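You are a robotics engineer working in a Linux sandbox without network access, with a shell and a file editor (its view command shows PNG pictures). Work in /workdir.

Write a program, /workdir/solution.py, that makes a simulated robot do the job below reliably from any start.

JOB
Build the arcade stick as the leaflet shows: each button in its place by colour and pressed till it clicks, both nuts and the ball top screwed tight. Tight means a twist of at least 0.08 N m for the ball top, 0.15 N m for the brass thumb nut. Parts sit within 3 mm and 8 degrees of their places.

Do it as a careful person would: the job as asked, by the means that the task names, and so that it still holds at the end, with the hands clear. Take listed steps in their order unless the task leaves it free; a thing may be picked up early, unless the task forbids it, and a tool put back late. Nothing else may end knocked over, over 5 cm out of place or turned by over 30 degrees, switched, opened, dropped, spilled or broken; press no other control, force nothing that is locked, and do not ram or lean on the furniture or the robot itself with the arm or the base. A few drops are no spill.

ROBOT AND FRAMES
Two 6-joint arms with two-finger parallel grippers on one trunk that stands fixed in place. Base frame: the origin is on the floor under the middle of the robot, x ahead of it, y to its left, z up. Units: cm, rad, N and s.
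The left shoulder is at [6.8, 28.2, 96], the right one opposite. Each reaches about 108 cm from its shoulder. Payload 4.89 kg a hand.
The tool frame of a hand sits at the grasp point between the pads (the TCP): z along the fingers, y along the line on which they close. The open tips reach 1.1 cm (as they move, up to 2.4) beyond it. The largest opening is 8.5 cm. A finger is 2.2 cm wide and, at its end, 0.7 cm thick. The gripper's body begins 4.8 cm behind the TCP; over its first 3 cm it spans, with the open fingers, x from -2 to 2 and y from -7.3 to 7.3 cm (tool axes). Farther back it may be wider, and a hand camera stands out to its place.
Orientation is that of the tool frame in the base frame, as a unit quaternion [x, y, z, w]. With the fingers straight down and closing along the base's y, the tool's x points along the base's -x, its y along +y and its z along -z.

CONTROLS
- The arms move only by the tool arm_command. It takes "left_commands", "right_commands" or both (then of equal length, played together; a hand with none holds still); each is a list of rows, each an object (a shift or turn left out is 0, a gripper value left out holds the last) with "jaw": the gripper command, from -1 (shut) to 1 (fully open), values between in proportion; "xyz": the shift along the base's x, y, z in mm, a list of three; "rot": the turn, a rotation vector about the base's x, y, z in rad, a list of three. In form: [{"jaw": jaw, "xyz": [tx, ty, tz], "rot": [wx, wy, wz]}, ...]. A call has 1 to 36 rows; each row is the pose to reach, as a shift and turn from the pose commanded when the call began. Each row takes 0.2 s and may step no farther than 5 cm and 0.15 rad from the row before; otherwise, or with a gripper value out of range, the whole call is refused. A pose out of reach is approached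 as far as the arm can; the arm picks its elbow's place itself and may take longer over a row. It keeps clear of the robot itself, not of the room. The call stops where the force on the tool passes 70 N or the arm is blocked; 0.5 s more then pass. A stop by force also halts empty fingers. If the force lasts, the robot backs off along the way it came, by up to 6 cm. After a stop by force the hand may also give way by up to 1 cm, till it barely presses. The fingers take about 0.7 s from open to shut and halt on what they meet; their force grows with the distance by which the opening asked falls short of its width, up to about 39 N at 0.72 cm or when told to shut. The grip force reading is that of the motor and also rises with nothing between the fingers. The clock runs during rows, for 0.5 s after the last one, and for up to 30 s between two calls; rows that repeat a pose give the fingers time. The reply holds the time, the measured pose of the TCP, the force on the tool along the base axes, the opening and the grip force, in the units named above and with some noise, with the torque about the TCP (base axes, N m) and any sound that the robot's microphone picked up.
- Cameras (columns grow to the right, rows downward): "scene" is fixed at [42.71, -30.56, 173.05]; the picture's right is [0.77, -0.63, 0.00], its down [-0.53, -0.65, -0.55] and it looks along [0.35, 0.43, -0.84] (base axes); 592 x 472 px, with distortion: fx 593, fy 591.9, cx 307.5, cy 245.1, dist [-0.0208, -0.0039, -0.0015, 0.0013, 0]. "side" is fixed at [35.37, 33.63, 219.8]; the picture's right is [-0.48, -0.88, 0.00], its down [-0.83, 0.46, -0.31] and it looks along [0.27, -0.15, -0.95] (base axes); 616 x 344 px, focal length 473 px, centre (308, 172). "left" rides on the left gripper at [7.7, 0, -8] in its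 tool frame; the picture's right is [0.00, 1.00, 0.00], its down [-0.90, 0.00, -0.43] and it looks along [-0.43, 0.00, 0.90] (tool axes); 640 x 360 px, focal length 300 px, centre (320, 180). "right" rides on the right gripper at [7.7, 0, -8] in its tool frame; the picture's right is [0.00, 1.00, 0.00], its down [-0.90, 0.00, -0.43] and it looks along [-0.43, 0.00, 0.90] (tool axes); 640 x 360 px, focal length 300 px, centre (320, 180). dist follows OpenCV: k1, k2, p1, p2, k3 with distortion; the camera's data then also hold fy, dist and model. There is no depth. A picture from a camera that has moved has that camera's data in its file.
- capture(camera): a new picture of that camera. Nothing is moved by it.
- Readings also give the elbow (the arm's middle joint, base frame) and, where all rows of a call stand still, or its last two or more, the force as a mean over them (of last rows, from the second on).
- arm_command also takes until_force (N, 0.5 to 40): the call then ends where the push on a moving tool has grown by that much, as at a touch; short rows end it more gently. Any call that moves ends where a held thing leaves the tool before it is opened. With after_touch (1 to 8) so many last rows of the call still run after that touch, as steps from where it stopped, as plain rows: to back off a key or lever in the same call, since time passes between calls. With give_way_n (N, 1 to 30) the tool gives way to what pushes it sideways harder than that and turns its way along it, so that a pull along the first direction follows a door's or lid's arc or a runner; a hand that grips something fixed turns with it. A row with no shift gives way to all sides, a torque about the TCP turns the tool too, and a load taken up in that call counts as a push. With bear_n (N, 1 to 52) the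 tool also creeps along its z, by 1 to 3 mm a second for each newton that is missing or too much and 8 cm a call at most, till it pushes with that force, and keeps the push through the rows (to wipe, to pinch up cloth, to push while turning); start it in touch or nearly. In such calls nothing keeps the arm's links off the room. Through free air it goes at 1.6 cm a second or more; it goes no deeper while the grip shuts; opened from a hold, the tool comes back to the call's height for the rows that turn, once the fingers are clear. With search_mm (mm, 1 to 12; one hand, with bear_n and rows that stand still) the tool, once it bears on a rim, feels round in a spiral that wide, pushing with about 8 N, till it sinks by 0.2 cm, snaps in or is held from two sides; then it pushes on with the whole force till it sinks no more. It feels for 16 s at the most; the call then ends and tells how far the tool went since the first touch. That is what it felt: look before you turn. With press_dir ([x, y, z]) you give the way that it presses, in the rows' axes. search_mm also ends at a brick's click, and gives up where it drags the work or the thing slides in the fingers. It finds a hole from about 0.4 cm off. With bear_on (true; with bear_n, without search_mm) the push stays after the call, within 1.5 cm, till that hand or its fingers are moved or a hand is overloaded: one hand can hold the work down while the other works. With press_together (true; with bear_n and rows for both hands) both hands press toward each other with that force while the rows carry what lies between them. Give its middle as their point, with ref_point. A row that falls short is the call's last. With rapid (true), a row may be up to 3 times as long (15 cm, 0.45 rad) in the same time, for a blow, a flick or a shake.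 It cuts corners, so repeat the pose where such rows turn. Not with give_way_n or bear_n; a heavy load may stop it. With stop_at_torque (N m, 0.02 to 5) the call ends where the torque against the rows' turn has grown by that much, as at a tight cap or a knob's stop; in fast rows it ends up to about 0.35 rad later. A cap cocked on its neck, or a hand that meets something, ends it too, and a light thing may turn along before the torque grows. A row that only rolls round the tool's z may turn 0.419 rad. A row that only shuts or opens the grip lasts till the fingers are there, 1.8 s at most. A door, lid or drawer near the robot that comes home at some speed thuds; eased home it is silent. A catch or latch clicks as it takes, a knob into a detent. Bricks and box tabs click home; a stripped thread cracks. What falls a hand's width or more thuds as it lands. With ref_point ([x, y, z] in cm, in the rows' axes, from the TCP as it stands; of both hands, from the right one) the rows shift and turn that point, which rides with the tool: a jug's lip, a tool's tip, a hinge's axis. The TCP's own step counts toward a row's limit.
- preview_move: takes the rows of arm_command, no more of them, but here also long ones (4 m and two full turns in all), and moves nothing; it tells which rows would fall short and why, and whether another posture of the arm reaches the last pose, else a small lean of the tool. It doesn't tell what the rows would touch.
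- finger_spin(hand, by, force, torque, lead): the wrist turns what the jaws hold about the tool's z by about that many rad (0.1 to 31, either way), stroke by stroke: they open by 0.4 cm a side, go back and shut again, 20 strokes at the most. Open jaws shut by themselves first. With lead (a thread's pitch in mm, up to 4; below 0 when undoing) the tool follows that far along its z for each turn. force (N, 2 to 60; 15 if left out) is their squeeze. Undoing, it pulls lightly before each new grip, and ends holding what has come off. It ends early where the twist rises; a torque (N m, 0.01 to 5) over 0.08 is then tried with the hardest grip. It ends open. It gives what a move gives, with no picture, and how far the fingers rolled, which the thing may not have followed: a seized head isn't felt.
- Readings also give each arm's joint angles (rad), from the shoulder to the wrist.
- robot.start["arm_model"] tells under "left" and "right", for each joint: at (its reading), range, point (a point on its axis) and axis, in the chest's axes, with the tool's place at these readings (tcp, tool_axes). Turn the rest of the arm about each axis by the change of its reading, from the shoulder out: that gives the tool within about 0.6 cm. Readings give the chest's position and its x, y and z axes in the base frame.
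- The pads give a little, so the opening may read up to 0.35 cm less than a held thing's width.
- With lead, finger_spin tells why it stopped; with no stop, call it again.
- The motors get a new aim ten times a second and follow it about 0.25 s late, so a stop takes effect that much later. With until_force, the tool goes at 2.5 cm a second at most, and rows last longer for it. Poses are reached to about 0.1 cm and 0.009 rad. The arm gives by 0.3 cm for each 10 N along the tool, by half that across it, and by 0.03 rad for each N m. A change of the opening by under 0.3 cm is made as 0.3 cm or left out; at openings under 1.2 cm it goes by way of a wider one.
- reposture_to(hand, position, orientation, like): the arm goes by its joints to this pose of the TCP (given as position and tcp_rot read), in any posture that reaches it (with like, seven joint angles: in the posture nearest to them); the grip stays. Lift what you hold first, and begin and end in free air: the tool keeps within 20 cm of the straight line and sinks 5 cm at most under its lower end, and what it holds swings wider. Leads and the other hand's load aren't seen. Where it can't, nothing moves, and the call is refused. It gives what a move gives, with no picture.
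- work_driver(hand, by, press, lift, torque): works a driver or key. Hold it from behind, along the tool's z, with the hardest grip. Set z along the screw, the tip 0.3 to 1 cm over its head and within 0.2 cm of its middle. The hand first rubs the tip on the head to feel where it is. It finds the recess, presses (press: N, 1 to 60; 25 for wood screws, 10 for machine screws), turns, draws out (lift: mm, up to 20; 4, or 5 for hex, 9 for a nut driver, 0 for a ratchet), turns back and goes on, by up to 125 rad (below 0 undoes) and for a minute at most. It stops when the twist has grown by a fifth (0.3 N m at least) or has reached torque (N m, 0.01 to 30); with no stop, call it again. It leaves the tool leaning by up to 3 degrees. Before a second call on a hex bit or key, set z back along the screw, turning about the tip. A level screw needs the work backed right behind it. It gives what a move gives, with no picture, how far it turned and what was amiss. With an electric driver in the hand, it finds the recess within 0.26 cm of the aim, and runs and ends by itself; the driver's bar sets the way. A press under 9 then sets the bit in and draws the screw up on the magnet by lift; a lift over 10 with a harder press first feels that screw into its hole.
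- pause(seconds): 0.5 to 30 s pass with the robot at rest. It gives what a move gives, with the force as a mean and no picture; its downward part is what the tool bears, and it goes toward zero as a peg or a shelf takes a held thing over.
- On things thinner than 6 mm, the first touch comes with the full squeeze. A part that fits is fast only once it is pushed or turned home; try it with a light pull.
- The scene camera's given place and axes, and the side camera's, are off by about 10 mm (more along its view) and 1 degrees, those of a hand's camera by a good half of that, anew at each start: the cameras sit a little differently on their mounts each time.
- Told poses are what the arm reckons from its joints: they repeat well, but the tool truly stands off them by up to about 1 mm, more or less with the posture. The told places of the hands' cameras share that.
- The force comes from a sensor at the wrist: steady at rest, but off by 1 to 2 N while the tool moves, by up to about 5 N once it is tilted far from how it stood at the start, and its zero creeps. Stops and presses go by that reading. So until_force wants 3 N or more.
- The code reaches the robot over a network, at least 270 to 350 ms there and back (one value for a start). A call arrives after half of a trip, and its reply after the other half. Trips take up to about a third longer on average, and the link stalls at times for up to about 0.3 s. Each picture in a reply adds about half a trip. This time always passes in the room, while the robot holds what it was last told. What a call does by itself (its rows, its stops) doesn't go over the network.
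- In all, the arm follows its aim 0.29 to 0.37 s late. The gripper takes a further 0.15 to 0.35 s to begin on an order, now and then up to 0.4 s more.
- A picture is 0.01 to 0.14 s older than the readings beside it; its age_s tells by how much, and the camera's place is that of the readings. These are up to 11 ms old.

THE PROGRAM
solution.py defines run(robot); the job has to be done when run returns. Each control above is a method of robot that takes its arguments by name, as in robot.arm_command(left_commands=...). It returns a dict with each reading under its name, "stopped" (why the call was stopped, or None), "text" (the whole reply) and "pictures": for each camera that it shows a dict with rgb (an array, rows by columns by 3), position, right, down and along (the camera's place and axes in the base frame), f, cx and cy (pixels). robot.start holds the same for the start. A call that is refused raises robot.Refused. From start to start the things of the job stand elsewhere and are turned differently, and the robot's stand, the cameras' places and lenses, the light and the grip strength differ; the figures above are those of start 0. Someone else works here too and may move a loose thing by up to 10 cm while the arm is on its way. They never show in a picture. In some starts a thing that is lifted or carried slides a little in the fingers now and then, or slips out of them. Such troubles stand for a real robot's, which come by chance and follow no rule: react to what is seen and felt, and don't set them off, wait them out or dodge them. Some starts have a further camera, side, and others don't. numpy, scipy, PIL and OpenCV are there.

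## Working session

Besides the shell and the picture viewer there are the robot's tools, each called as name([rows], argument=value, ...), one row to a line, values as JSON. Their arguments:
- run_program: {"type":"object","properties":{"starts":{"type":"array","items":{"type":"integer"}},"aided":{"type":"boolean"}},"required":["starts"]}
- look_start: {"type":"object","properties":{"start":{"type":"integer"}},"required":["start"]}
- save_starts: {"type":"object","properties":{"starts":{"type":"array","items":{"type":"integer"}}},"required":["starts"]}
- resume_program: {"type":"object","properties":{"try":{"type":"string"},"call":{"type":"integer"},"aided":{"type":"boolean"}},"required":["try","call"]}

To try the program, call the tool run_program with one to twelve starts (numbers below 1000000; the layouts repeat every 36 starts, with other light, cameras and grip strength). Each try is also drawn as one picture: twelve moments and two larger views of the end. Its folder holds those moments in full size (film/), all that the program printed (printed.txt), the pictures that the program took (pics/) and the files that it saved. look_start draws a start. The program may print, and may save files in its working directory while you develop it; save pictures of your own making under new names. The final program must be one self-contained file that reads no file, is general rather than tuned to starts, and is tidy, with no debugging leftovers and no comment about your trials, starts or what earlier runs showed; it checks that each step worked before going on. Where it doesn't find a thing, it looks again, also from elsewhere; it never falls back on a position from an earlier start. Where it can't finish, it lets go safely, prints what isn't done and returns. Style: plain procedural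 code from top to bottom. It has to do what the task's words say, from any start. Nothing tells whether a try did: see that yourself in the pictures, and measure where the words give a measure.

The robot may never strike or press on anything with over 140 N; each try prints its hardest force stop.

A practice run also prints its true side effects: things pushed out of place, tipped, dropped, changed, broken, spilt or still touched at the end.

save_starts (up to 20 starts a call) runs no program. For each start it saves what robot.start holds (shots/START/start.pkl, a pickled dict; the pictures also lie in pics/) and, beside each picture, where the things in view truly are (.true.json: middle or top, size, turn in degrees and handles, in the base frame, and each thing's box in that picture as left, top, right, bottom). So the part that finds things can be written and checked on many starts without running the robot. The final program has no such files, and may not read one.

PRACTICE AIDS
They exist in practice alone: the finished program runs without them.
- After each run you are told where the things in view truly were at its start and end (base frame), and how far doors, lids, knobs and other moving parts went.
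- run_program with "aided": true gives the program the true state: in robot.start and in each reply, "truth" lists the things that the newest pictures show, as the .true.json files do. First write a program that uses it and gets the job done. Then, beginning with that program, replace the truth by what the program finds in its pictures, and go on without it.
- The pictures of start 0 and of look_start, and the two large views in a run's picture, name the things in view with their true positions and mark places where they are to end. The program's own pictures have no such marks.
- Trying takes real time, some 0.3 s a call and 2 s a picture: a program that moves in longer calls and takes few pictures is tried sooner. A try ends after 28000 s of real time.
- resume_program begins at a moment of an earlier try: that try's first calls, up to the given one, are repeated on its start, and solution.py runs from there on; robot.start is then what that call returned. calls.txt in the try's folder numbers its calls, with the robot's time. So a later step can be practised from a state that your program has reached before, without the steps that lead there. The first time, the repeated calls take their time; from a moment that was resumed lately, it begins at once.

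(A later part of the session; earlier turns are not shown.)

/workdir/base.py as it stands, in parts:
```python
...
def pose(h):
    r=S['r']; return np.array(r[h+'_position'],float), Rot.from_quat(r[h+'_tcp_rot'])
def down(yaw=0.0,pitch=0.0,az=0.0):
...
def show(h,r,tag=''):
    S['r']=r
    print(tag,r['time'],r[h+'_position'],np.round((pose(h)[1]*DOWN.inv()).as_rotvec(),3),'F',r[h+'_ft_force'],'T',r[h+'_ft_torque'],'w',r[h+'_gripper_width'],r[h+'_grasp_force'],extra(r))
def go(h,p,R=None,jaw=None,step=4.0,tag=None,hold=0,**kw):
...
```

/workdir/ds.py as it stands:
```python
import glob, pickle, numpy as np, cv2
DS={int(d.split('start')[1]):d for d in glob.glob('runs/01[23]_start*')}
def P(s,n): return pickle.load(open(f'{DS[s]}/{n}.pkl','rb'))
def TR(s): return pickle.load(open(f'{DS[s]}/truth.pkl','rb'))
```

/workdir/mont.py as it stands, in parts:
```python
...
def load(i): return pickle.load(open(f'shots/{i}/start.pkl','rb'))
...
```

View /workdir/v/a.png

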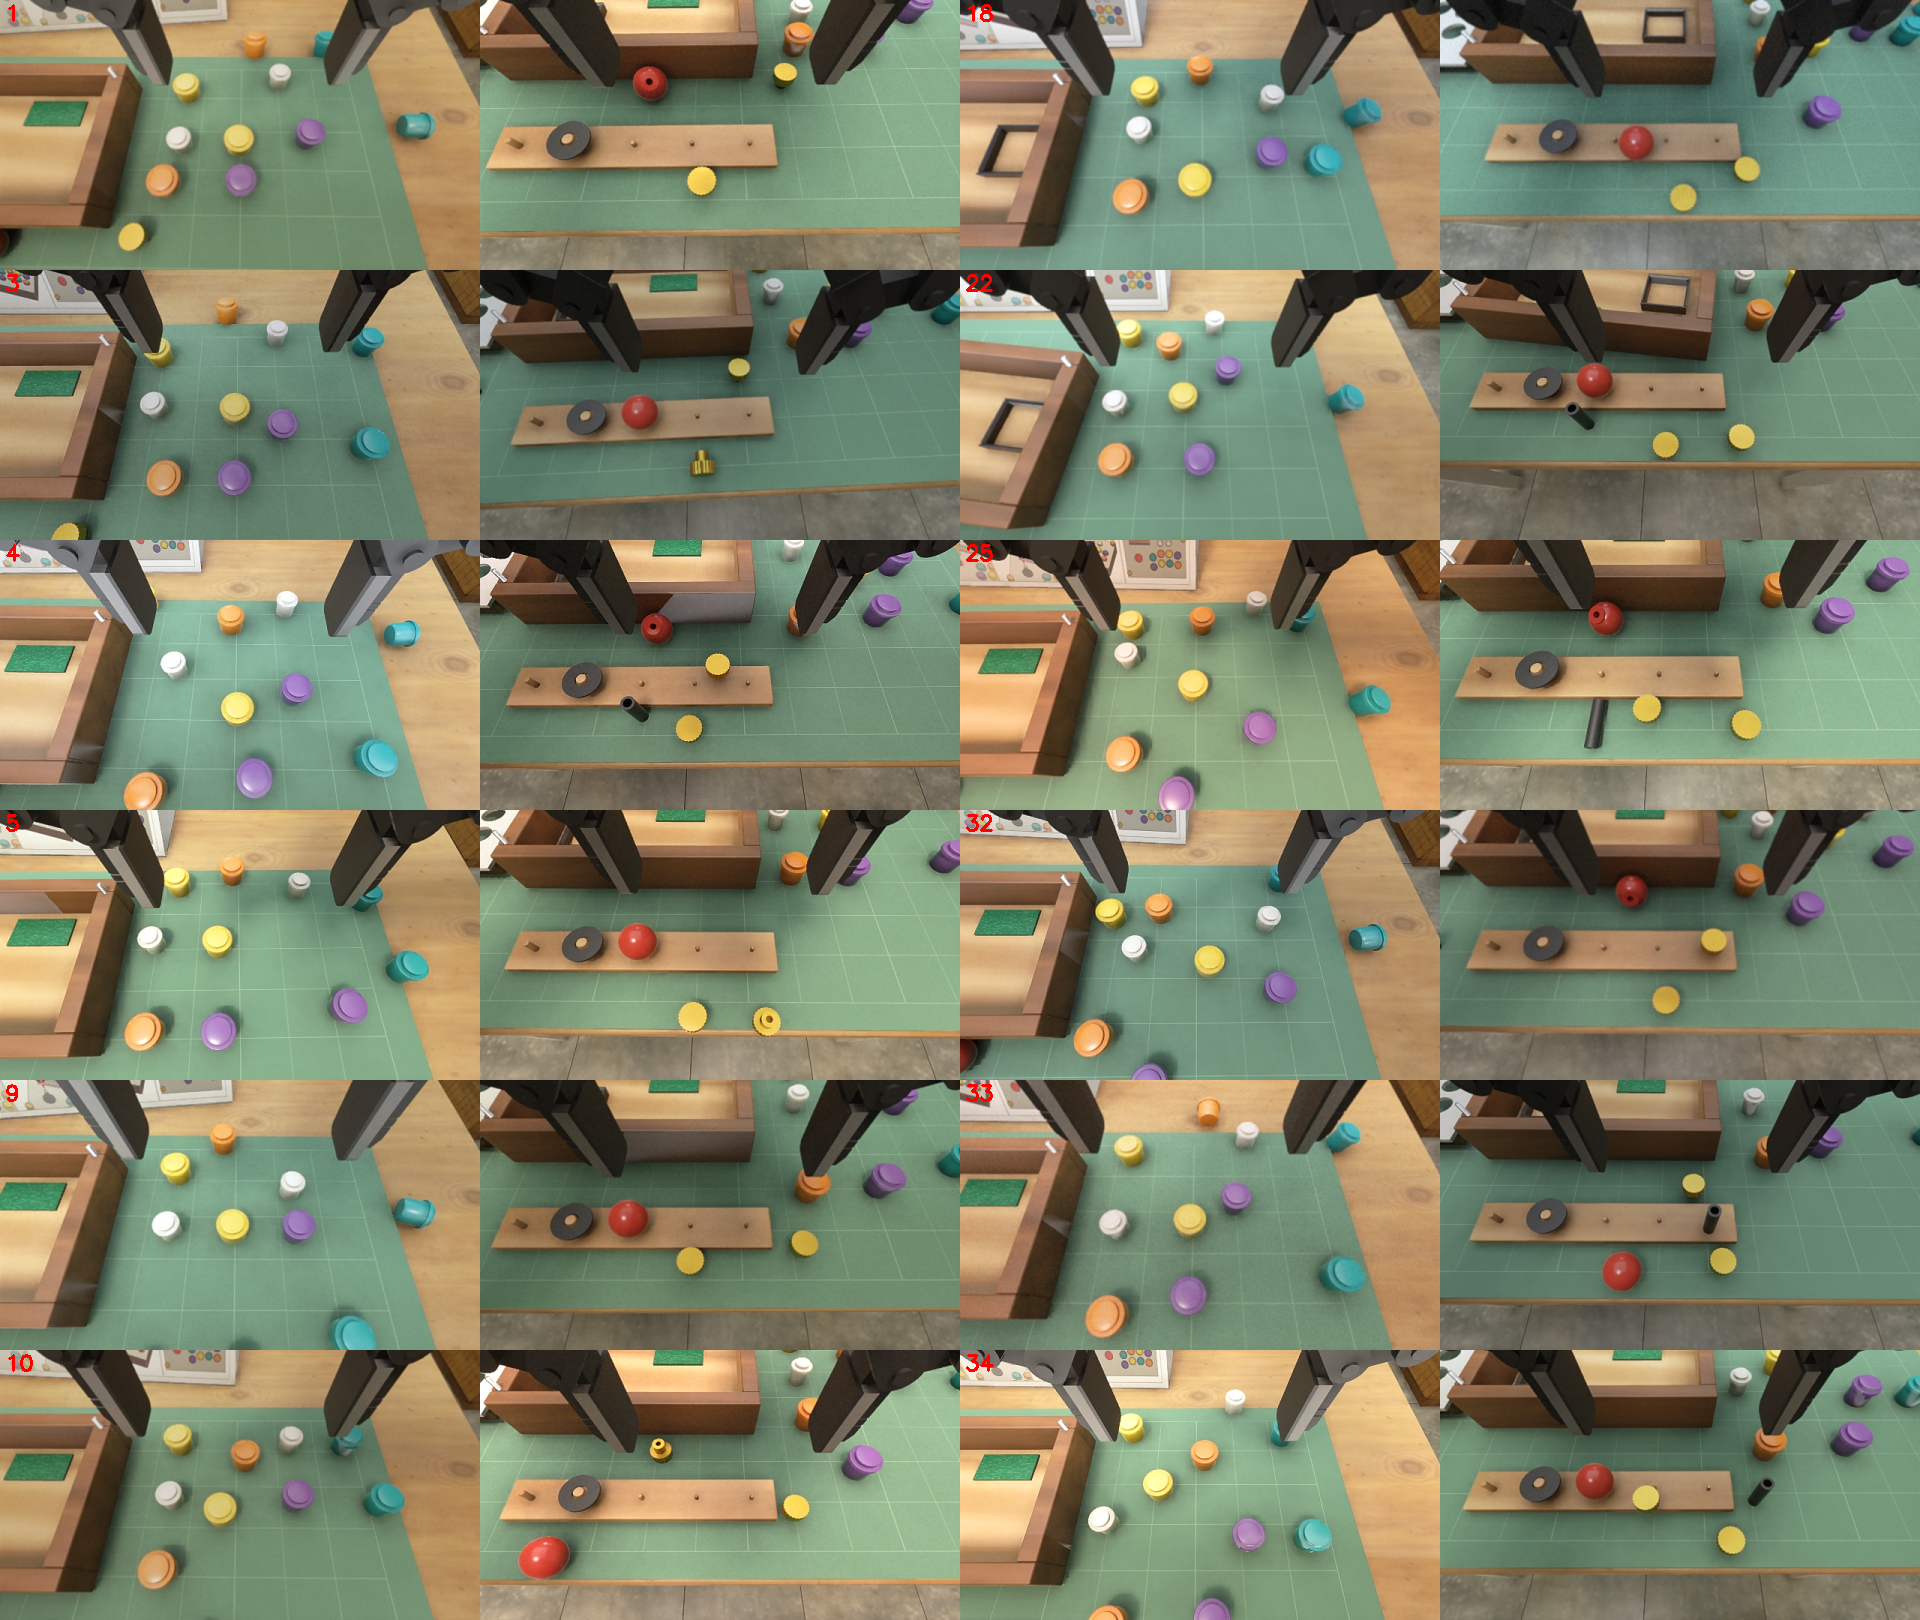

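```bash
cd /workdir && mkdir -p src && cat > src/a_shapes.py <<'E'
import numpy as np
import cv2
from scipy.spatial.transform import Rotation

UP = np.array([0.0, 0.0, 1.0])
BOX, ROD, BALL = 0, 2, 3      # kinds of solid, by how many of their axes are round


# ---------------------------------------------------------------- small geometry

def unit(v):
    v = np.asarray(v, float)
    return v / np.maximum(np.linalg.norm(v, axis=-1, keepdims=True), 1e-9)


def turn(rotvec):
    return Rotation.from_rotvec(rotvec).as_matrix()


def spin(angle):
    return turn([0.0, 0.0, angle])


def heading(angle):
    return np.array([np.cos(angle), np.sin(angle), 0.0])


def bearing(v):
    return np.arctan2(v[1], v[0])


def wrap(angle):
    return (angle + np.pi) % (2 * np.pi) - np.pi


def swing(a, b):
    """The shortest turn that takes direction a to direction b."""
    axis = np.cross(a, b)
    if np.linalg.norm(axis) < 1e-8:
        axis = np.cross(a, [0.6, 0.8, 0.0])
    return turn(unit(axis) * np.arccos(np.clip(np.dot(a, b), -1, 1)))


def tilt(thing):
    return np.degrees(np.arccos(np.clip(thing['R'][2, 2], -1, 1)))


def to_world(thing, points):
    return np.asarray(points, float) @ thing['R'].T + thing['p']


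# ---------------------------------------------------------------- shapes of the parts

def box(x0, x1, y0, y1, z0, z1):
    return BOX, np.array([x0 + x1, y0 + y1, z0 + z1]) / 2, np.abs([x1 - x0, y1 - y0, z1 - z0]) / 2


def rod(radius, z0, z1, x=0.0, y=0.0):
    return ROD, np.array([x, y, (z0 + z1) / 2]), np.array([radius, radius, (z1 - z0) / 2])


def edge(points, face_a, face_b, weight):
    """Rows of: a point on an edge, the normals of its two faces, its weight when both faces show."""
    n = len(points)
    return np.hstack([points, np.broadcast_to(face_a, (n, 3)), np.broadcast_to(face_b, (n, 3)),
                      np.full((n, 1), weight)])


def ring(radius, z, facing=1, outward=1, x=0.0, y=0.0, weight=0.5, step=0.25):
    n = max(10, int(2 * np.pi * radius / step))
    out = np.array([heading(2 * np.pi * i / n) for i in range(n)])
    return edge(out * radius + [x, y, z], facing * UP, outward * out, weight)


def frame(x, y, half_x, half_y, z, facing=1, outward=1, weight=0.5, step=0.4):
    rows = []
    for out, depth, length in (([1, 0, 0], half_x, half_y), ([0, 1, 0], half_y, half_x)):
        for side in (np.array(out), -np.array(out)):
            along = np.linspace(0.25 - length, length - 0.25, max(3, int(2 * length / step)))
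            points = side * depth + np.outer(along, np.cross(UP, side)) + [x, y, z]
            rows.append(edge(points, facing * UP, outward * side, weight))
    return np.vstack(rows)


def posts(half_x, half_y, z0, z1):
    heights = np.arange(z0 + 0.2, z1 - 0.1, 0.4)
    return np.vstack([edge(np.outer(heights, UP) + [a * half_x, b * half_y, 0], [a, 0, 0], [0, b, 0], 0.0)
                      for a in (-1, 1) for b in (-1, 1)])


def shape(solid, edges, top, **more):
    size = max(np.linalg.norm(np.abs(centre) + half) for _, centre, half in solid)
    return dict(solid=solid, edges=np.vstack(edges), top=top, size=size, **more)


def turned(sections, more_edges=(), **more):
    """The shape of a part made of coaxial sections (radius, from, to), listed from its foot."""
    edges = list(more_edges)
    for i, (radius, z0, z1) in enumerate(sections):
        if i == 0 or sections[i - 1][0] < radius:
            edges.append(ring(radius, z0, -1))
        if i == len(sections) - 1 or sections[i + 1][0] < radius:
            edges.append(ring(radius, z1))
    return shape([rod(*s) for s in sections], edges, sections[-1][2], **more)


STUDS = [(-13.1, -7.0), (13.1, 7.0)]
SHAFT = (-7.8, -0.6)
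SMALL_HOLES = [(2.7, 5.5), (6.5, 5.5)]
UPPER_ROW = [(-1.1, -0.2), (2.7, 1.3), (6.5, 1.3), (10.3, 0.7)]
LOWER_ROW = [(-1.1, -4.2), (2.7, -2.7), (6.5, -2.7), (10.3, -3.3)]
HOLES = [(h, r) for holes, r in ((STUDS, 0.3), ([SHAFT] + SMALL_HOLES, 1.2), (UPPER_ROW + LOWER_ROW, 1.5))
         for h in holes]

# The origin of the panel is on its top face, that of the case is level with its rim.
SHAPES = {
    'panel': shape(
        [box(-14, 14, -9, 9, -0.4, 0)],
        [frame(0, 0, 14, 9, 0, weight=0), frame(0, 0, 14, 9, -0.4, -1)]
        + [ring(r, 0, 1, -1, x, y, weight=0) for (x, y), r in HOLES], 0.0),
    'case': shape(
        [box(-14, 14, -9, -7.2, -5.2, 0), box(-14, 14, 7.2, 9, -5.2, 0), box(-14, -12.2, -9, 9, -5.2, 0),
         box(12.2, 14, -9, 9, -5.2, 0), box(-14, 14, -9, 9, -5.2, -4.45),
         box(-10.8, -4.8, -3.6, -3.18, -4.45, -3.2), box(-10.8, -4.8, 1.98, 2.4, -4.45, -3.2),
         box(-10.8, -10.38, -3.6, 2.4, -4.45, -3.2), box(-5.22, -4.8, -3.6, 2.4, -4.45, -3.2)]
        + [rod(0.25, 0, 1.4, x, y) for x, y in STUDS],
        [frame(0, 0, 14, 9, 0, weight=0.2), frame(0, 0, 12.2, 7.2, 0, 1, -1, weight=0.2),
         frame(0, 0, 14, 9, -5.2, -1), posts(14, 9, -5.2, 0),
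         frame(*SHAFT, 3, 3, -3.2, weight=0, step=0.2), frame(*SHAFT, 2.58, 2.58, -3.2, 1, -1, weight=0, step=0.2),
         frame(4, 4.6, 3.5, 1.9, -4.3, weight=0)], 0.0),
    'lever': shape(
        [box(-2.5, 2.5, -2.5, 2.5, -3.3, 0), rod(0.325, 0, 4.2), rod(0.275, 4.2, 5.2)],
        [frame(0, 0, 2.5, 2.5, 0, step=0.2), frame(0, 0, 2.5, 2.5, -3.3, -1), posts(2.5, 2.5, -3.3, 0),
         ring(0.275, 5.2)], 0.0),
    'strip': shape([box(-12.5, 12.5, -1.9, 1.9, -1, 0)], [frame(0, 0, 12.5, 1.9, 0), frame(0, 0, 12.5, 1.9, -1, -1)], 0.0),
    'button': turned([(1.47, -1.55, 0.85), (1.65, 0.85, 1.15), (1.25, 1.15, 1.55)]),
    'small button': turned([(1.17, -1.55, 0.85), (1.35, 0.85, 1.15), (0.98, 1.15, 1.55)]),
    'nut': turned([(0.625, -1.0, -0.2), (1.2, -0.2, 1.0)], [ring(0.28, -1.0, -1, -1)]),
    'sleeve': turned([(0.6, -2.1, 2.1)], [ring(0.4, 2.1, 1, -1), ring(0.4, -2.1, -1, -1)]),
    'washer': turned([(1.9, -0.1, 0.1)], [ring(0.7, 0.1, 1, -1), ring(0.7, -0.1, -1, -1)]),
    'ball': shape([(BALL, np.zeros(3), np.full(3, 1.75))], [ring(0.3, -1.65, -1, -1)], 1.75),
}


def make(kind, p, R=np.eye(3), **more):
    return dict(kind=kind, shape=SHAPES[kind], p=np.array(p, float), R=R, **more)


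def gap(thing, points):
    """Signed distance from each point to the thing."""
    local = (points - thing['p']) @ thing['R']
    nearest = np.full(local.shape[:-1], np.inf)
    for k, centre, half in thing['shape']['solid']:
        d = local - centre
        over = np.abs(d[..., k:]) - half[k:]
        if k:
            over = np.concatenate([np.linalg.norm(d[..., :k], axis=-1, keepdims=True) - half[0], over], axis=-1)
        nearest = np.minimum(nearest, np.linalg.norm(np.maximum(over, 0), axis=-1) + np.minimum(over.max(-1), 0))
    return nearest


def hides(thing, points, eye, shrink=0.02):
    """Whether the thing lies between each point and the eye."""
    start = (points - thing['p']) @ thing['R']
    way = (eye - points) @ thing['R'] + 1e-9
    hidden = np.zeros(len(points), bool)
    for k, centre, half in thing['shape']['solid']:
        d, half = start - centre, half - shrink
        t0, t1 = (-half[k:] - d[:, k:]) / way[:, k:], (half[k:] - d[:, k:]) / way[:, k:]
        enter, leave = np.minimum(t0, t1).max(1, initial=0.0), np.maximum(t0, t1).min(1, initial=1.0)
        if k:
            a, b = (way[:, :k] ** 2).sum(1), (way[:, :k] * d[:, :k]).sum(1)
            root = np.sqrt(np.maximum(b * b - a * ((d[:, :k] ** 2).sum(1) - half[0] ** 2), 0))
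            enter, leave = np.maximum(enter, (-b - root) / a), np.minimum(leave, (root - b) / a)
        hidden |= enter < leave
    return hidden


def contour(thing, eye):
    """The thing's edges as seen from the eye: points and outward directions in its own frame, and weights."""
    local_eye = (eye - thing['p']) @ thing['R']
    edges = thing['shape']['edges']
    points, face_a, face_b = edges[:, :3], edges[:, 3:6], edges[:, 6:9]
    sight = unit(local_eye - points)
    a, b = (face_a * sight).sum(1), (face_b * sight).sum(1)
    weight = np.where(a * b < 0, 1.0, np.where(a > 0, edges[:, 9], 0.0))
    out = unit(np.cross(np.cross(face_a, face_b), sight))
    out *= np.sign((out * (face_a + face_b)).sum(1))[:, None]
    rows = [np.c_[points, out, weight]]
    for k, centre, half in thing['shape']['solid']:
        to_eye = (local_eye - centre) * ([1, 1, 0] if k == ROD else 1)
        sine = half[0] / max(np.linalg.norm(to_eye), 1e-6)
        if k == BOX or sine > 0.9:
            continue
        if k == ROD:
            n = max(1, int(2 * half[2] / 0.25))
            across = np.outer(np.repeat([-1, 1], n), np.cross(UP, unit(to_eye)))
            along = np.outer(np.tile((2 * np.arange(n) + 1) / n - 1, 2), UP * half[2])
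        else:
            across = np.array([heading(i * np.pi / 24) for i in range(48)]) @ swing(UP, unit(to_eye)).T
            along = 0.0
        out = across * np.sqrt(1 - sine ** 2) + unit(to_eye) * sine
        rows.append(np.c_[centre + out * half[0] + along, out, np.ones(len(out))])
    rows = np.vstack(rows)
    rows = rows[rows[:, 6] > 0]
    return rows[:, :3], rows[:, 3:6], rows[:, 6]


def tip_reach(opening):
    return 2.4 - 0.025 * (opening - 1.3) ** 2


def hand_solid(opening):
    """The gripper, its camera and the wrist, in the tool frame."""
    inner, tip = opening / 2, tip_reach(opening)
    solid = [box(-2, 2, -3.8, 3.8, -10, -4.8), rod(4.0, -24, -10), box(-5.4, -3, -1.7, 1.7, -12, -8),
             box(6.6, 10, -1.4, 1.4, -11.2, -8.1)]
    for s in (-1, 1):
        solid += [box(-1.1, 1.1, s * inner, s * (inner + 0.7), tip - 0.7, tip),
                  box(-1.1, 1.1, s * inner, s * (inner + 1.25), tip - 3.9, tip - 0.7),
                  box(-1.9, 1.9, s * inner, s * (inner + 3.2), tip - 5.6, tip - 3.9),
                  box(-2, 2, s * min(inner, 1.5), s * max(inner + 3.2, 6.5), -9.3, tip - 5.6)]
    return solid
E
cat > src/b_vision.py <<'E'


# ---------------------------------------------------------------- pictures

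MOUNT = {'left': np.zeros(6), 'right': np.zeros(6)}     # shift and turn of each hand camera on its mount


def develop(picture, hand, tool_p, tool_R, opening):
    """A picture with what is needed to measure in it."""
    axes = np.array([picture['right'], picture['down'], picture['along']], float).T
    light = (picture['rgb'].astype(np.float32) / 255) ** 2.2
    return dict(hand=hand, at=np.array(picture['position'], float), axes=Rotation.from_matrix(axes).as_matrix(),
                f=picture['f'], centre=np.array([picture['cx'], picture['cy']]) - 0.5, light=light,
                tool_p=tool_p, tool_R=tool_R, opening=opening)


def camera(view):
    mount = MOUNT[view['hand']]
    return view['at'] + view['axes'] @ mount[:3], view['axes'] @ turn(mount[3:])


def project(view, points):
    eye, axes = camera(view)
    local = (points - eye) @ axes
    return local[..., :2] / np.maximum(local[..., 2:], 0.5) * view['f'] + view['centre']


def sample(image, pixels):
    pixels = np.asarray(pixels, np.float32)
    flat = pixels.reshape(-1, pixels.shape[-2], 2) if pixels.ndim > 2 else pixels[None]
    values = cv2.remap(image, flat, None, cv2.INTER_LINEAR, borderMode=cv2.BORDER_CONSTANT)
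    return values.reshape(pixels.shape[:-1] + image.shape[2:])


def unblocked(view):
    """A mask of the picture without its border and the hand's own fingers."""
    key = tuple(MOUNT[view['hand']].round(2))
    if view.get('mask_for') != key:
        mask = np.zeros(view['light'].shape[:2], np.uint8)
        mask[3:-3, 3:-3] = 1
        margin = 0.08 if MOUNT[view['hand']].any() else 0.8
        signs = np.array([[a, b, c] for a in (-1, 1) for b in (-1, 1) for c in (-1, 1)])
        for _, centre, half in hand_solid(view['opening'])[4:]:
            corners = project(view, (centre + signs * (half + margin)) @ view['tool_R'].T + view['tool_p'])
            cv2.fillConvexPoly(mask, cv2.convexHull(corners.round().astype(np.int32)), 0)
        view['mask'], view['mask_for'] = mask.astype(np.float32), key
    return view['mask']


def tone(light):
    """Brightness and two colour differences, about as the eye weighs them."""
    r, g, b = np.moveaxis(np.log(light + 0.02), -1, 0)
    return np.stack([0.2 * (r + g + b), r - g, (r + g) / 2 - b], axis=-1)


# ---------------------------------------------------------------- fitting a shape to the edges in pictures

def find_edges(thing, view, span, others=()):
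    """For each visible point of the thing's contour, the nearest clear edge within span pixels."""
    eye = camera(view)[0]
    local, out, weight = contour(thing, eye)
    points = to_world(thing, local)
    pixels = project(view, points)
    seen = sample(unblocked(view), pixels) > 0.99
    for other in (thing, *others):
        seen[seen] = ~hides(other, points[seen], eye)
    if seen.sum() < 3:
        return None
    local, out, weight, points, pixels = local[seen], out[seen], weight[seen], points[seen], pixels[seen]
    tangent = np.cross(out @ thing['R'].T, unit(eye - points))
    along = unit(project(view, points + 0.01 * tangent) - pixels)
    normal = along[:, ::-1] * [1, -1]
    steps = np.arange(-span - 1.5, span + 1.51, 0.5)
    line = pixels[:, None] + normal[:, None] * steps[:, None]
    light = sum(sample(view['light'], line + along[:, None] * side) for side in (-1.2, 0, 1.2)) / 3
    contrast = np.linalg.norm(tone(light[:, 3:]) - tone(light[:, :-3]), axis=2)
    middles = (steps[3:] + steps[:-3]) / 2
    crest = (contrast >= np.roll(contrast, 1, 1)) & (contrast >= np.roll(contrast, -1, 1))
    crest[:, [0, -1]] = False
    merit = crest * contrast ** 0.7 * np.exp(-(middles / (0.8 * span)) ** 2)
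    rows, best = np.arange(len(pixels)), merit.argmax(1)

    # A blurred edge lies where the light itself, not its logarithm, changes fastest.
    change = light[:, 3:] - light[:, :-3]
    way = unit(change[rows, best] / (light[rows, best] + light[rows, best + 3] + 0.1) ** 2)
    slope = np.maximum((change * way[:, None]).sum(2), 0) * (np.abs(middles - middles[best, None]) < 1.6)
    slope = np.maximum(slope - 0.6 * slope.max(1, keepdims=True), 0)
    offset = (slope * middles).sum(1) / (slope.sum(1) + 1e-9)
    strength = contrast[rows, best] * (merit[rows, best] > 0)
    return dict(view=view, local=local, normal=normal, pixel=pixels + normal * offset[:, None], offset=offset,
                weight=weight, trust=strength ** 2 / (strength ** 2 + 0.15 ** 2))


def solve(thing, prior, matches, spread, tolerance, rounds=2, with_mount=False):
    """Moves the thing, and on request the camera's mount, so that its contour meets the edges found."""
    stiffness = 1 / np.r_[spread, [1.0] * 3 + [0.02] * 3 if with_mount else [1e-6] * 6] ** 2
    mount = MOUNT[matches[0]['view']['hand']]
    for _ in range(rounds):
        strayed = np.r_[thing['p'] - prior['p'], Rotation.from_matrix(thing['R'] @ prior['R'].T).as_rotvec(),
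                        mount * with_mount]
        normal_matrix, pull = np.diag(stiffness), -stiffness * strayed
        for m in matches:
            view = m['view']
            eye, axes = camera(view)
            points = to_world(thing, m['local'])
            seen = (points - eye) @ axes
            miss = ((m['pixel'] - project(view, points)) * m['normal']).sum(1)
            rate = np.c_[m['normal'], -(m['normal'] * seen[:, :2]).sum(1) / seen[:, 2]] * view['f'] / seen[:, 2:]
            moved = rate @ axes.T
            jacobian = np.c_[moved, np.cross(points - thing['p'], moved), -rate, -np.cross(seen, rate)]
            weight = m['weight'] * m['trust'] / (1 + (miss / tolerance) ** 2) ** 2 / (2 * tolerance) ** 2
            normal_matrix += jacobian.T @ (jacobian * weight[:, None])
            pull += jacobian.T @ (miss * weight)
        step = np.linalg.solve(normal_matrix, pull)
        thing['p'], thing['R'] = thing['p'] + step[:3], turn(step[3:6]) @ thing['R']
        mount += step[6:] * with_mount


def fit(thing, views, spread, spans=(6, 4, 3, 2, 2), others=(), with_mount=False):
    """A copy of the thing, fitted to the views; its 'support' is the share of its contour that shows."""
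    fitted = dict(thing, support=0.0)
    for span in spans:
        matches = [m for m in (find_edges(fitted, view, span, others) for view in views) if m]
        if not matches:
            return fitted
        solve(fitted, thing, matches, spread, 0.5 * span, with_mount=with_mount)
    weight, trust, offset = (np.concatenate([m[key] for m in matches]) for key in ('weight', 'trust', 'offset'))
    fitted['support'] = (weight * trust * np.exp(-offset ** 2 / 1.5)).sum() / (weight.sum() + 3)
    return fitted


# ---------------------------------------------------------------- finding the large things by their outline

def level_grid(centre, half_x, half_y, cell):
    x, y = np.meshgrid(np.arange(-half_x, half_x + cell, cell), np.arange(-half_y, half_y + cell, cell), indexing='ij')
    return np.stack([x, y, 0 * x], axis=-1) + centre


def scan(kind, views, centre, half_x, half_y, yaws, cell=0.25, count=1):
    """The places around the centre where the outline of the kind's top face best matches the views."""
    border = SHAPES[kind]['size']
    grid = level_grid(centre, half_x + border, half_y + border, cell)
    field, cover = np.zeros(grid.shape[:2], complex), np.full(grid.shape[:2], 0.3)
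    for view in views:
        pixels = project(view, grid)
        seen = cv2.erode(sample(unblocked(view), pixels), np.ones((5, 5))) > 0.99
        flat = cv2.GaussianBlur(tone(sample(cv2.blur(view['light'], (2, 2), anchor=(0, 0)), pixels - 0.5)), (0, 0), 0.8)
        doubled = ((np.gradient(flat, axis=0) + 1j * np.gradient(flat, axis=1)) ** 2).sum(2)
        field += seen * doubled / (np.abs(doubled) + 0.01)
        cover += seen
    field /= cover
    field = [cv2.GaussianBlur(part.astype(np.float32), (0, 0), 0.8) for part in (field.real, field.imag)]
    edges = SHAPES[kind]['edges']
    edges = edges[np.abs(edges[:, 2]) < 0.01]
    reach = int(border / cell) + 1
    best, best_yaw = np.full(grid.shape[:2], -1.0), np.zeros(grid.shape[:2])
    for yaw in yaws:
        cells = ((edges[:, :3] @ spin(yaw).T)[:, :2] / cell).round().astype(int) + reach
        angles = 2 * (np.arctan2(edges[:, 7], edges[:, 6]) + yaw)
        score = 0
        for part, wave in zip(field, (np.cos, np.sin)):
            template = np.zeros((2 * reach + 1, 2 * reach + 1), np.float32)
            np.add.at(template, tuple(cells.T), wave(angles) / len(edges))
            score = score + cv2.filter2D(part, -1, template, borderType=cv2.BORDER_CONSTANT)
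        best_yaw[score > best] = yaw
        best = np.maximum(best, score)
    best[(np.abs(grid - centre)[..., :2] > [half_x, half_y]).any(2)] = -1
    found = []
    for _ in range(count):
        at = np.unravel_index(best.argmax(), best.shape)
        found.append(make(kind, grid[at], spin(best_yaw[at]), score=best[at]))
        best[np.linalg.norm(grid - grid[at], axis=2) < 2] = -1
    return found
E
cat > lib.py <<'E'
import glob, pickle, time
for _f in sorted(glob.glob('/workdir/src/*.py')): exec(compile(open(_f).read(),_f,'exec'))
from ds import DS,P,TR
np.set_printoptions(precision=3,suppress=True,linewidth=200)
def V(p,hand):
    r=p['reading']; return dict(develop(p,hand,np.array(r[hand+'_position']),Rotation.from_quat(r[hand+'_tcp_rot']).as_matrix(),r[hand+'_gripper_width']),rgb=p['rgb'])
def DV(s,n): return V(P(s,n),'right' if n[0] in 'RB' else 'left')
def truthof(s,name): return [t for t in TR(s) if t['name']==name]
def overlay(view,things,k=2,crop=None,others=(),span=2):
    im=(np.clip(view['light'],0,1)**(1/2.2)*255).astype(np.uint8)[:,:,::-1].copy()
    im=cv2.resize(im,None,fx=k,fy=k,interpolation=cv2.INTER_CUBIC)
    for t in things:
        m=find_edges(t,view,span,others)
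        if not m: continue
        px=project(view,to_world(t,m['local']))
        for a,o,tr in zip(px,m['offset'],m['trust']):
            c=(0,255,0) if abs(o)<0.6 and tr>.5 else (0,255,255) if abs(o)<1.2 and tr>.3 else (0,0,255)
            cv2.circle(im,tuple(((a+.5)*k-.5).round().astype(int)),1 if k>3 else 0,c if k<=3 else (255,0,0) if c==(0,255,0) else c,-1)
    if crop is not None:
        c=(project(view,crop[0])*k).astype(int); w=int(crop[1]*k)
        im=cv2.copyMakeBorder(im,2*w,2*w,2*w,2*w,cv2.BORDER_CONSTANT); c=np.clip(c,-w,[im.shape[1]-3*w,im.shape[0]-3*w])+2*w
        im=im[c[1]-w:c[1]+w,c[0]-w:c[0]+w]
    return im[::-1,::-1].copy()
def sheet(ims,cols,out='v/a.png'):
    H=max(i.shape[0] for i in ims); W=max(i.shape[1] for i in ims)
    o=[cv2.copyMakeBorder(i,0,H-i.shape[0]+2,0,W-i.shape[1]+2,cv2.BORDER_CONSTANT) for i in ims]
    while len(o)%cols: o.append(np.zeros_like(o[0]))
    cv2.imwrite('/workdir/'+out,np.vstack([np.hstack(o[i:i+cols]) for i in range(0,len(o),cols)]))
def lab(im,s): cv2.putText(im,str(s),(3,14),0,0.45,(0,0,0),3); cv2.putText(im,str(s),(3,14),0,0.45,(255,255,255),1); return im
def yawof(t): return np.degrees(bearing(t['R'][:,0]))
E
cat > t1.py <<'E'
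from lib import *
out={}
for s in sorted(DS):
    MOUNT['left'][:]=0; t0=time.time()
    sv=[DV(s,n) for n in('L0','L1')]
    pan=scan('panel',sv,np.array([75,15,78.2]),30,55,np.radians(np.arange(0,360,4)),0.4)[0]
    tp=truthof(s,'button panel')[0]['centre']
    print(s,'scan',pan['p']-tp,round(yawof(pan)),round(pan['score'],2),round(time.time()-t0,1))
    vs=[DV(s,f'P{k}') for k in range(5)]
    ms=[]
    for v in vs:
        g=scan('panel',[v],pan['p'],3,3,bearing(pan['R'][:,0])+np.radians(np.arange(-6,7,1.5)))[0]
        g=fit(g,[v],[1,1,1,.03,.03,.05]); ms.append(find_edges(g,v,2))
    f=dict(g,p=pan['p'],R=spin(bearing(g['R'][:,0]))); pr=dict(f)
    for tol in(30,8,2): solve(f,pr,ms,[3,3,1,1e-4,1e-4,.1],tol,3,True)
    for sz in (1,.001):
        f['p'][2]=78.2 if sz<1 else f['p'][2]
        f=fit(f,vs,[1,1,sz,1e-4,1e-4,.1],(3,2,1.5),with_mount=True)
        print('    ',MOUNT['left']*[1,1,1,57.3,57.3,57.3],f['p']-tp,round(yawof(f),2),round(f['support'],2),round(time.time()-t0,1))
    out[s]=dict(left=MOUNT['left'].copy(),panel=(f['p'],f['R']))
    if s==9: sheet([overlay(v,[f],1.5) for v in vs[:4]],2)
pickle.dump(out,open('cal.pkl','wb'))
E
python3 t1.py
```

```text
1 scan [-0.248  0.552  0.2  ] -88 0.37 0.6
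     [-0.168  0.229  1.62  -0.217 -0.033  0.647] [-0.059 -0.044  0.122] -90.08 0.93 1.0
     [-0.183  0.232  1.549 -0.284  0.006  0.557] [-0.054 -0.041  0.2  ] -89.99 0.92 1.0
3 scan [-1.048 -0.248  0.2  ] -88 0.19 0.6
     [-0.024  0.733 -0.823  0.355 -0.167 -0.532] [-0.017 -0.121  0.225] -90.34 0.93 0.9
     [-0.018  0.735 -0.801  0.379 -0.183 -0.494] [-0.018 -0.122  0.2  ] -90.38 0.93 1.0
4 scan [-0.848 -0.048  0.2  ] -88 0.38 0.6
     [-0.191  0.098 -0.272 -0.49   0.032  0.269] [-0.099 -0.106  0.075] -90.04 0.93 0.9
     [-0.222  0.092 -0.387 -0.609  0.106  0.055] [-0.092 -0.1    0.2  ] -89.83 0.9 1.0
5 scan [-0.648 -0.348  0.2  ] -92 0.37 0.6
     [ 0.156 -0.326  0.177 -0.844  0.341 -0.525] [-0.073 -0.005  0.222] -89.92 0.93 0.9
     [ 0.155 -0.33   0.194 -0.83   0.342 -0.521] [-0.074 -0.005  0.2  ] -89.93 0.93 1.0
9 scan [-0.448  0.452  0.2  ] -92 0.3 0.6
     [-0.257  0.552  0.662 -0.395 -0.09   0.088] [0.112 0.017 0.371] -90.21 0.93 1.0
     [-0.275  0.515  0.815 -0.31  -0.047  0.051] [0.11  0.021 0.2  ] -90.17 0.88 1.0
10 scan [-1.248  0.152  0.2  ] -92 0.41 0.6
     [ 0.307  1.056  0.468 -0.211 -0.335 -0.029] [0.039 0.042 0.226] -89.9 0.93 1.0
     [ 0.31   1.053  0.49  -0.195 -0.343 -0.018] [0.038 0.041 0.2  ] -89.91 0.93 1.0
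18 scan [-1.248 -0.248  0.2  ] -88 0.39 0.7
     [-0.056  0.17  -1.184 -0.482  0.044 -0.076] [-0.003 -0.061  0.311] -89.76 0.9 1.0
     [-0.063  0.157 -1.091 -0.403  0.06  -0.091] [-0.004 -0.06   0.2  ] -89.75 0.88 1.0
22 scan [-0.048 -0.248  0.2  ] -92 0.26 0.6
     [ 0.413  0.274 -0.223  0.308 -0.216 -0.243] [0.032 0.007 0.267] -89.8 0.93 1.0
     [ 0.425  0.273 -0.162  0.364 -0.243 -0.175] [0.03  0.005 0.2  ] -89.88 0.93 1.0
25 scan [ 1.552 -0.248  0.2  ] -92 0.22 0.6
     [ 0.404 -0.437  1.325  0.331 -0.096  0.155] [ 0.049 -0.087  0.276] -90.08 0.92 1.0
     [ 0.411 -0.447  1.393  0.384 -0.111  0.194] [ 0.047 -0.088  0.2  ] -90.13 0.91 1.0
32 scan [ 0.352 -0.048  0.2  ] -92 0.29 0.6
     [ 0.083 -0.05  -0.072  0.255  0.015 -0.122] [ 0.067 -0.034  0.299] -89.98 0.91 1.0
     [ 0.103 -0.063  0.015  0.32  -0.03  -0.01 ] [ 0.065 -0.037  0.2  ] -90.11 0.9 1.0
33 scan [-0.448 -0.448  0.2  ] -92 0.29 0.6
     [ 0.458  0.118 -0.373 -0.112 -0.175 -0.18 ] [0.008 0.008 0.216] -89.98 0.94 0.9
     [ 0.462  0.117 -0.358 -0.099 -0.186 -0.159] [0.008 0.007 0.2  ] -90.01 0.94 0.9
34 scan [-0.448  0.152  0.2  ] -88 0.4 0.6
     [-0.121 -0.104  0.047 -0.221  0.047  0.012] [ 0.021 -0.001  0.251] -89.94 0.94 1.0
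     [-0.112 -0.112  0.091 -0.191  0.028  0.051] [ 0.02  -0.002  0.2  ] -89.99 0.94 1.0
```

```bash
cd /workdir
cat > t2.py <<'E'
from lib import *
cal=pickle.load(open('cal.pkl','rb')); ims=[]
for s in sorted(DS):
    MOUNT['left'][:]=cal[s]['left']
    sv=[DV(s,n) for n in('L0','L1')]
    al=np.radians(np.arange(0,360,4))
    c=scan('case',sv,np.array([75,15,80.8]),30,55,al[:45],0.4,2)
    l=scan('lever',sv,np.array([75,15,78.9]),30,55,al[:23],0.3,2)
    st=scan('strip',sv,np.array([75,15,76.6]),30,55,al[:45],0.3,2)
    tc=truthof(s,'arcade stick case')[0]; tl=truthof(s,'lever unit')[0]
    print(s,[round(x['score'],2) for x in c+l+st],c[0]['p']-tc['centre'],l[0]['p']-tl['centre'],st[0]['p']-tc['centre'])
    vs=[DV(s,n) for n in('C0','L1','S0','P0')]
    cs=[fit(dict(c[0],R=c[0]['R']@spin(a)),vs,[1,1,.3,1e-4,1e-4,.1]) for a in(0,np.pi)]
    c=max(cs,key=lambda t:t['support'])
    print('   case',c['p']-tc['centre'],round(yawof(c),2),tc['yaw'],[round(x['support'],2) for x in cs])
    vs=[DV(s,n) for n in('U0','L0','P1')]
    l=fit(l[0],vs,[1,1,.3,1e-4,1e-4,.1]); print('   lever',l['p']-tl['centre'],round((yawof(l)-tl['yaw']+45)%90-45,2),round(l['support'],2))
    st=fit(st[0],[DV(s,n) for n in('S0','S1','L1')],[1,1,.3,1e-4,1e-4,.1]); print('   strip',st['p']-tc['centre'],round(yawof(st),2),round(st['support'],2))
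    cal[s].update(case=(c['p'],c['R']),lever=(l['p'],l['R']),strip=(st['p'],st['R']))
    if s in(4,):
        ims+=[overlay(DV(s,'C0'),[c],4,(c['p'],170))[200:1000],overlay(DV(s,'U0'),[l],6,(l['p'],65))]
        ims2=overlay(DV(s,'S1'),[st],3)[400:800]
cv2.imwrite('v/a.png',np.vstack([np.hstack([ims[0][:780,:1140],ims[1]]),ims2]))
pickle.dump(cal,open('cal.pkl','wb'))
E
python3 t2.py
```

```text
1 [np.float64(0.52), np.float64(0.45), np.float64(0.59), np.float64(0.51), np.float64(0.5), np.float64(0.5)] [-0.037 -0.037  1.9  ] [ 0.085 -0.115 -0.9  ] [ 8.717  0.317 -2.3  ]
   case [-0.031 -0.029  1.754] -89.92 -90.0 [np.float64(0.52), np.float64(0.69)]
   lever [-0.052 -0.05  -0.999] -0.37 0.76
   strip [ 8.653  0.049 -2.367] 90.13 0.48
3 [np.float64(0.28), np.float64(0.28), np.float64(0.59), np.float64(0.46), np.float64(0.42), np.float64(0.41)] [-18.437  31.163   1.9  ] [-0.015 -0.315 -0.9  ] [-17.783  -1.283  -2.3  ]
   case [-18.666  31.265   2.088] -90.13 -90.0 [np.float64(0.15), np.float64(0.16)]
   lever [-0.011 -0.105 -1.077] -0.04 0.64
   strip [-17.683  -1.145  -2.356] 88.47 0.37
4 [np.float64(0.46), np.float64(0.44), np.float64(0.49), np.float64(0.47), np.float64(0.48), np.float64(0.47)] [-0.237  1.763  1.9  ] [-0.315 -0.415 -0.9  ] [-17.483  -1.183  -2.3  ]
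   case [-0.101  1.695  1.786] -89.78 -90.0 [np.float64(0.46), np.float64(0.46)]
   lever [-0.08  -0.094 -0.998] -0.37 0.78
   strip [-17.673  -1.199  -1.999] 89.89 0.38
5 [np.float64(0.48), np.float64(0.45), np.float64(0.64), np.float64(0.46), np.float64(0.53), np.float64(0.51)] [-0.037  1.863  1.9  ] [-0.215  0.085 -0.9  ] [15.617 13.617 -2.3  ]
   case [-0.     1.709  1.709] -89.93 -90.0 [np.float64(0.43), np.float64(0.48)]
   lever [-0.079  0.002 -1.031] 0.05 0.77
   strip [15.683 13.594 -2.309] 88.57 0.45
9 [np.float64(0.47), np.float64(0.43), np.float64(0.52), np.float64(0.47), np.float64(0.51), np.float64(0.5)] [-0.137  0.263  1.9  ] [ 0.085 -0.015 -0.9  ] [ 8.917 -0.083 -2.3  ]
   case [ 0.128 -0.022  1.741] -90.13 -90.0 [np.float64(0.55), np.float64(0.71)]
   lever [ 0.136  0.088 -1.055] -0.23 0.77
   strip [ 9.071 -0.037 -2.231] 89.41 0.62
10 [np.float64(0.53), np.float64(0.49), np.float64(0.58), np.float64(0.51), np.float64(0.5), np.float64(0.48)] [ 0.163 -0.037  1.9  ] [-0.015 -0.015 -0.9  ] [-17.283  -1.083  -2.3  ]
   case [0.104 0.032 1.761] -89.83 -90.0 [np.float64(0.56), np.float64(0.72)]
   lever [ 0.046  0.055 -1.005] 0.66 0.82
   strip [-17.574  -1.11   -1.681] 90.03 0.57
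18 [np.float64(0.41), np.float64(0.38), np.float64(0.56), np.float64(0.51), np.float64(0.48), np.float64(0.46)] [-1.937  0.263  1.9  ] [-0.115 -0.315 -0.9  ] [-17.283  -2.083  -2.3  ]
   case [-1.811 -0.03   1.764] 89.23 89.0 [np.float64(0.32), np.float64(0.23)]
   lever [-0.    -0.074 -1.057] 0.03 0.67
   strip [-17.295  -2.026  -2.351] 89.09 0.36
22 [np.float64(0.41), np.float64(0.37), np.float64(0.62), np.float64(0.37), np.float64(0.49), np.float64(0.47)] [-0.037  0.163  1.9  ] [-0.215 -0.015 -0.9  ] [-10.783  -1.183  -2.3  ]
   case [ 0.093 -0.035  1.726] 83.04 83.0 [np.float64(0.7), np.float64(0.49)]
   lever [ 0.039 -0.006 -1.021] 0.08 0.77
   strip [-10.625  -1.332  -2.316] 88.65 0.21
25 [np.float64(0.38), np.float64(0.38), np.float64(0.55), np.float64(0.43), np.float64(0.46), np.float64(0.46)] [-0.237 -0.037  1.9  ] [-0.015 -0.215 -0.9  ] [-17.283  -1.283  -2.3  ]
   case [ 0.03  -0.128  1.761] -90.05 -90.0 [np.float64(0.58), np.float64(0.72)]
   lever [ 0.032 -0.053 -1.014] 0.0 0.76
   strip [-17.541  -1.187  -1.901] 89.89 0.58
32 [np.float64(0.43), np.float64(0.4), np.float64(0.63), np.float64(0.41), np.float64(0.48), np.float64(0.47)] [-0.237  1.763  1.9  ] [-0.015 -0.015 -0.9  ] [-17.283  -2.683  -2.3  ]
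   case [0.086 1.648 1.735] -90.02 -90.0 [np.float64(0.38), np.float64(0.41)]
   lever [ 0.064 -0.029 -1.084] -0.35 0.68
   strip [-17.602  -2.809  -1.751] 89.89 0.53
33 [np.float64(0.46), np.float64(0.44), np.float64(0.59), np.float64(0.42), np.float64(0.49), np.float64(0.47)] [-0.237  1.763  1.9  ] [-0.215 -0.115 -0.9  ] [ 8.817  0.017 -2.3  ]
   case [0.03  1.717 1.755] -89.95 -90.0 [np.float64(0.42), np.float64(0.46)]
   lever [ 0.011  0.029 -1.018] -0.07 0.77
   strip [ 8.958  0.483 -2.28 ] 89.87 0.65
34 [np.float64(0.5), np.float64(0.45), np.float64(0.55), np.float64(0.39), np.float64(0.53), np.float64(0.53)] [-0.237 -0.037  1.9  ] [-0.115 -0.115 -0.9  ] [ 8.817  0.317 -2.3  ]
   case [ 0.078 -0.029  1.732] -89.86 -90.0 [np.float64(0.55), np.float64(0.7)]
   lever [ 0.044  0.012 -1.043] 0.22 0.77
   strip [ 9.017  0.166 -2.279] 90.04 0.71
```

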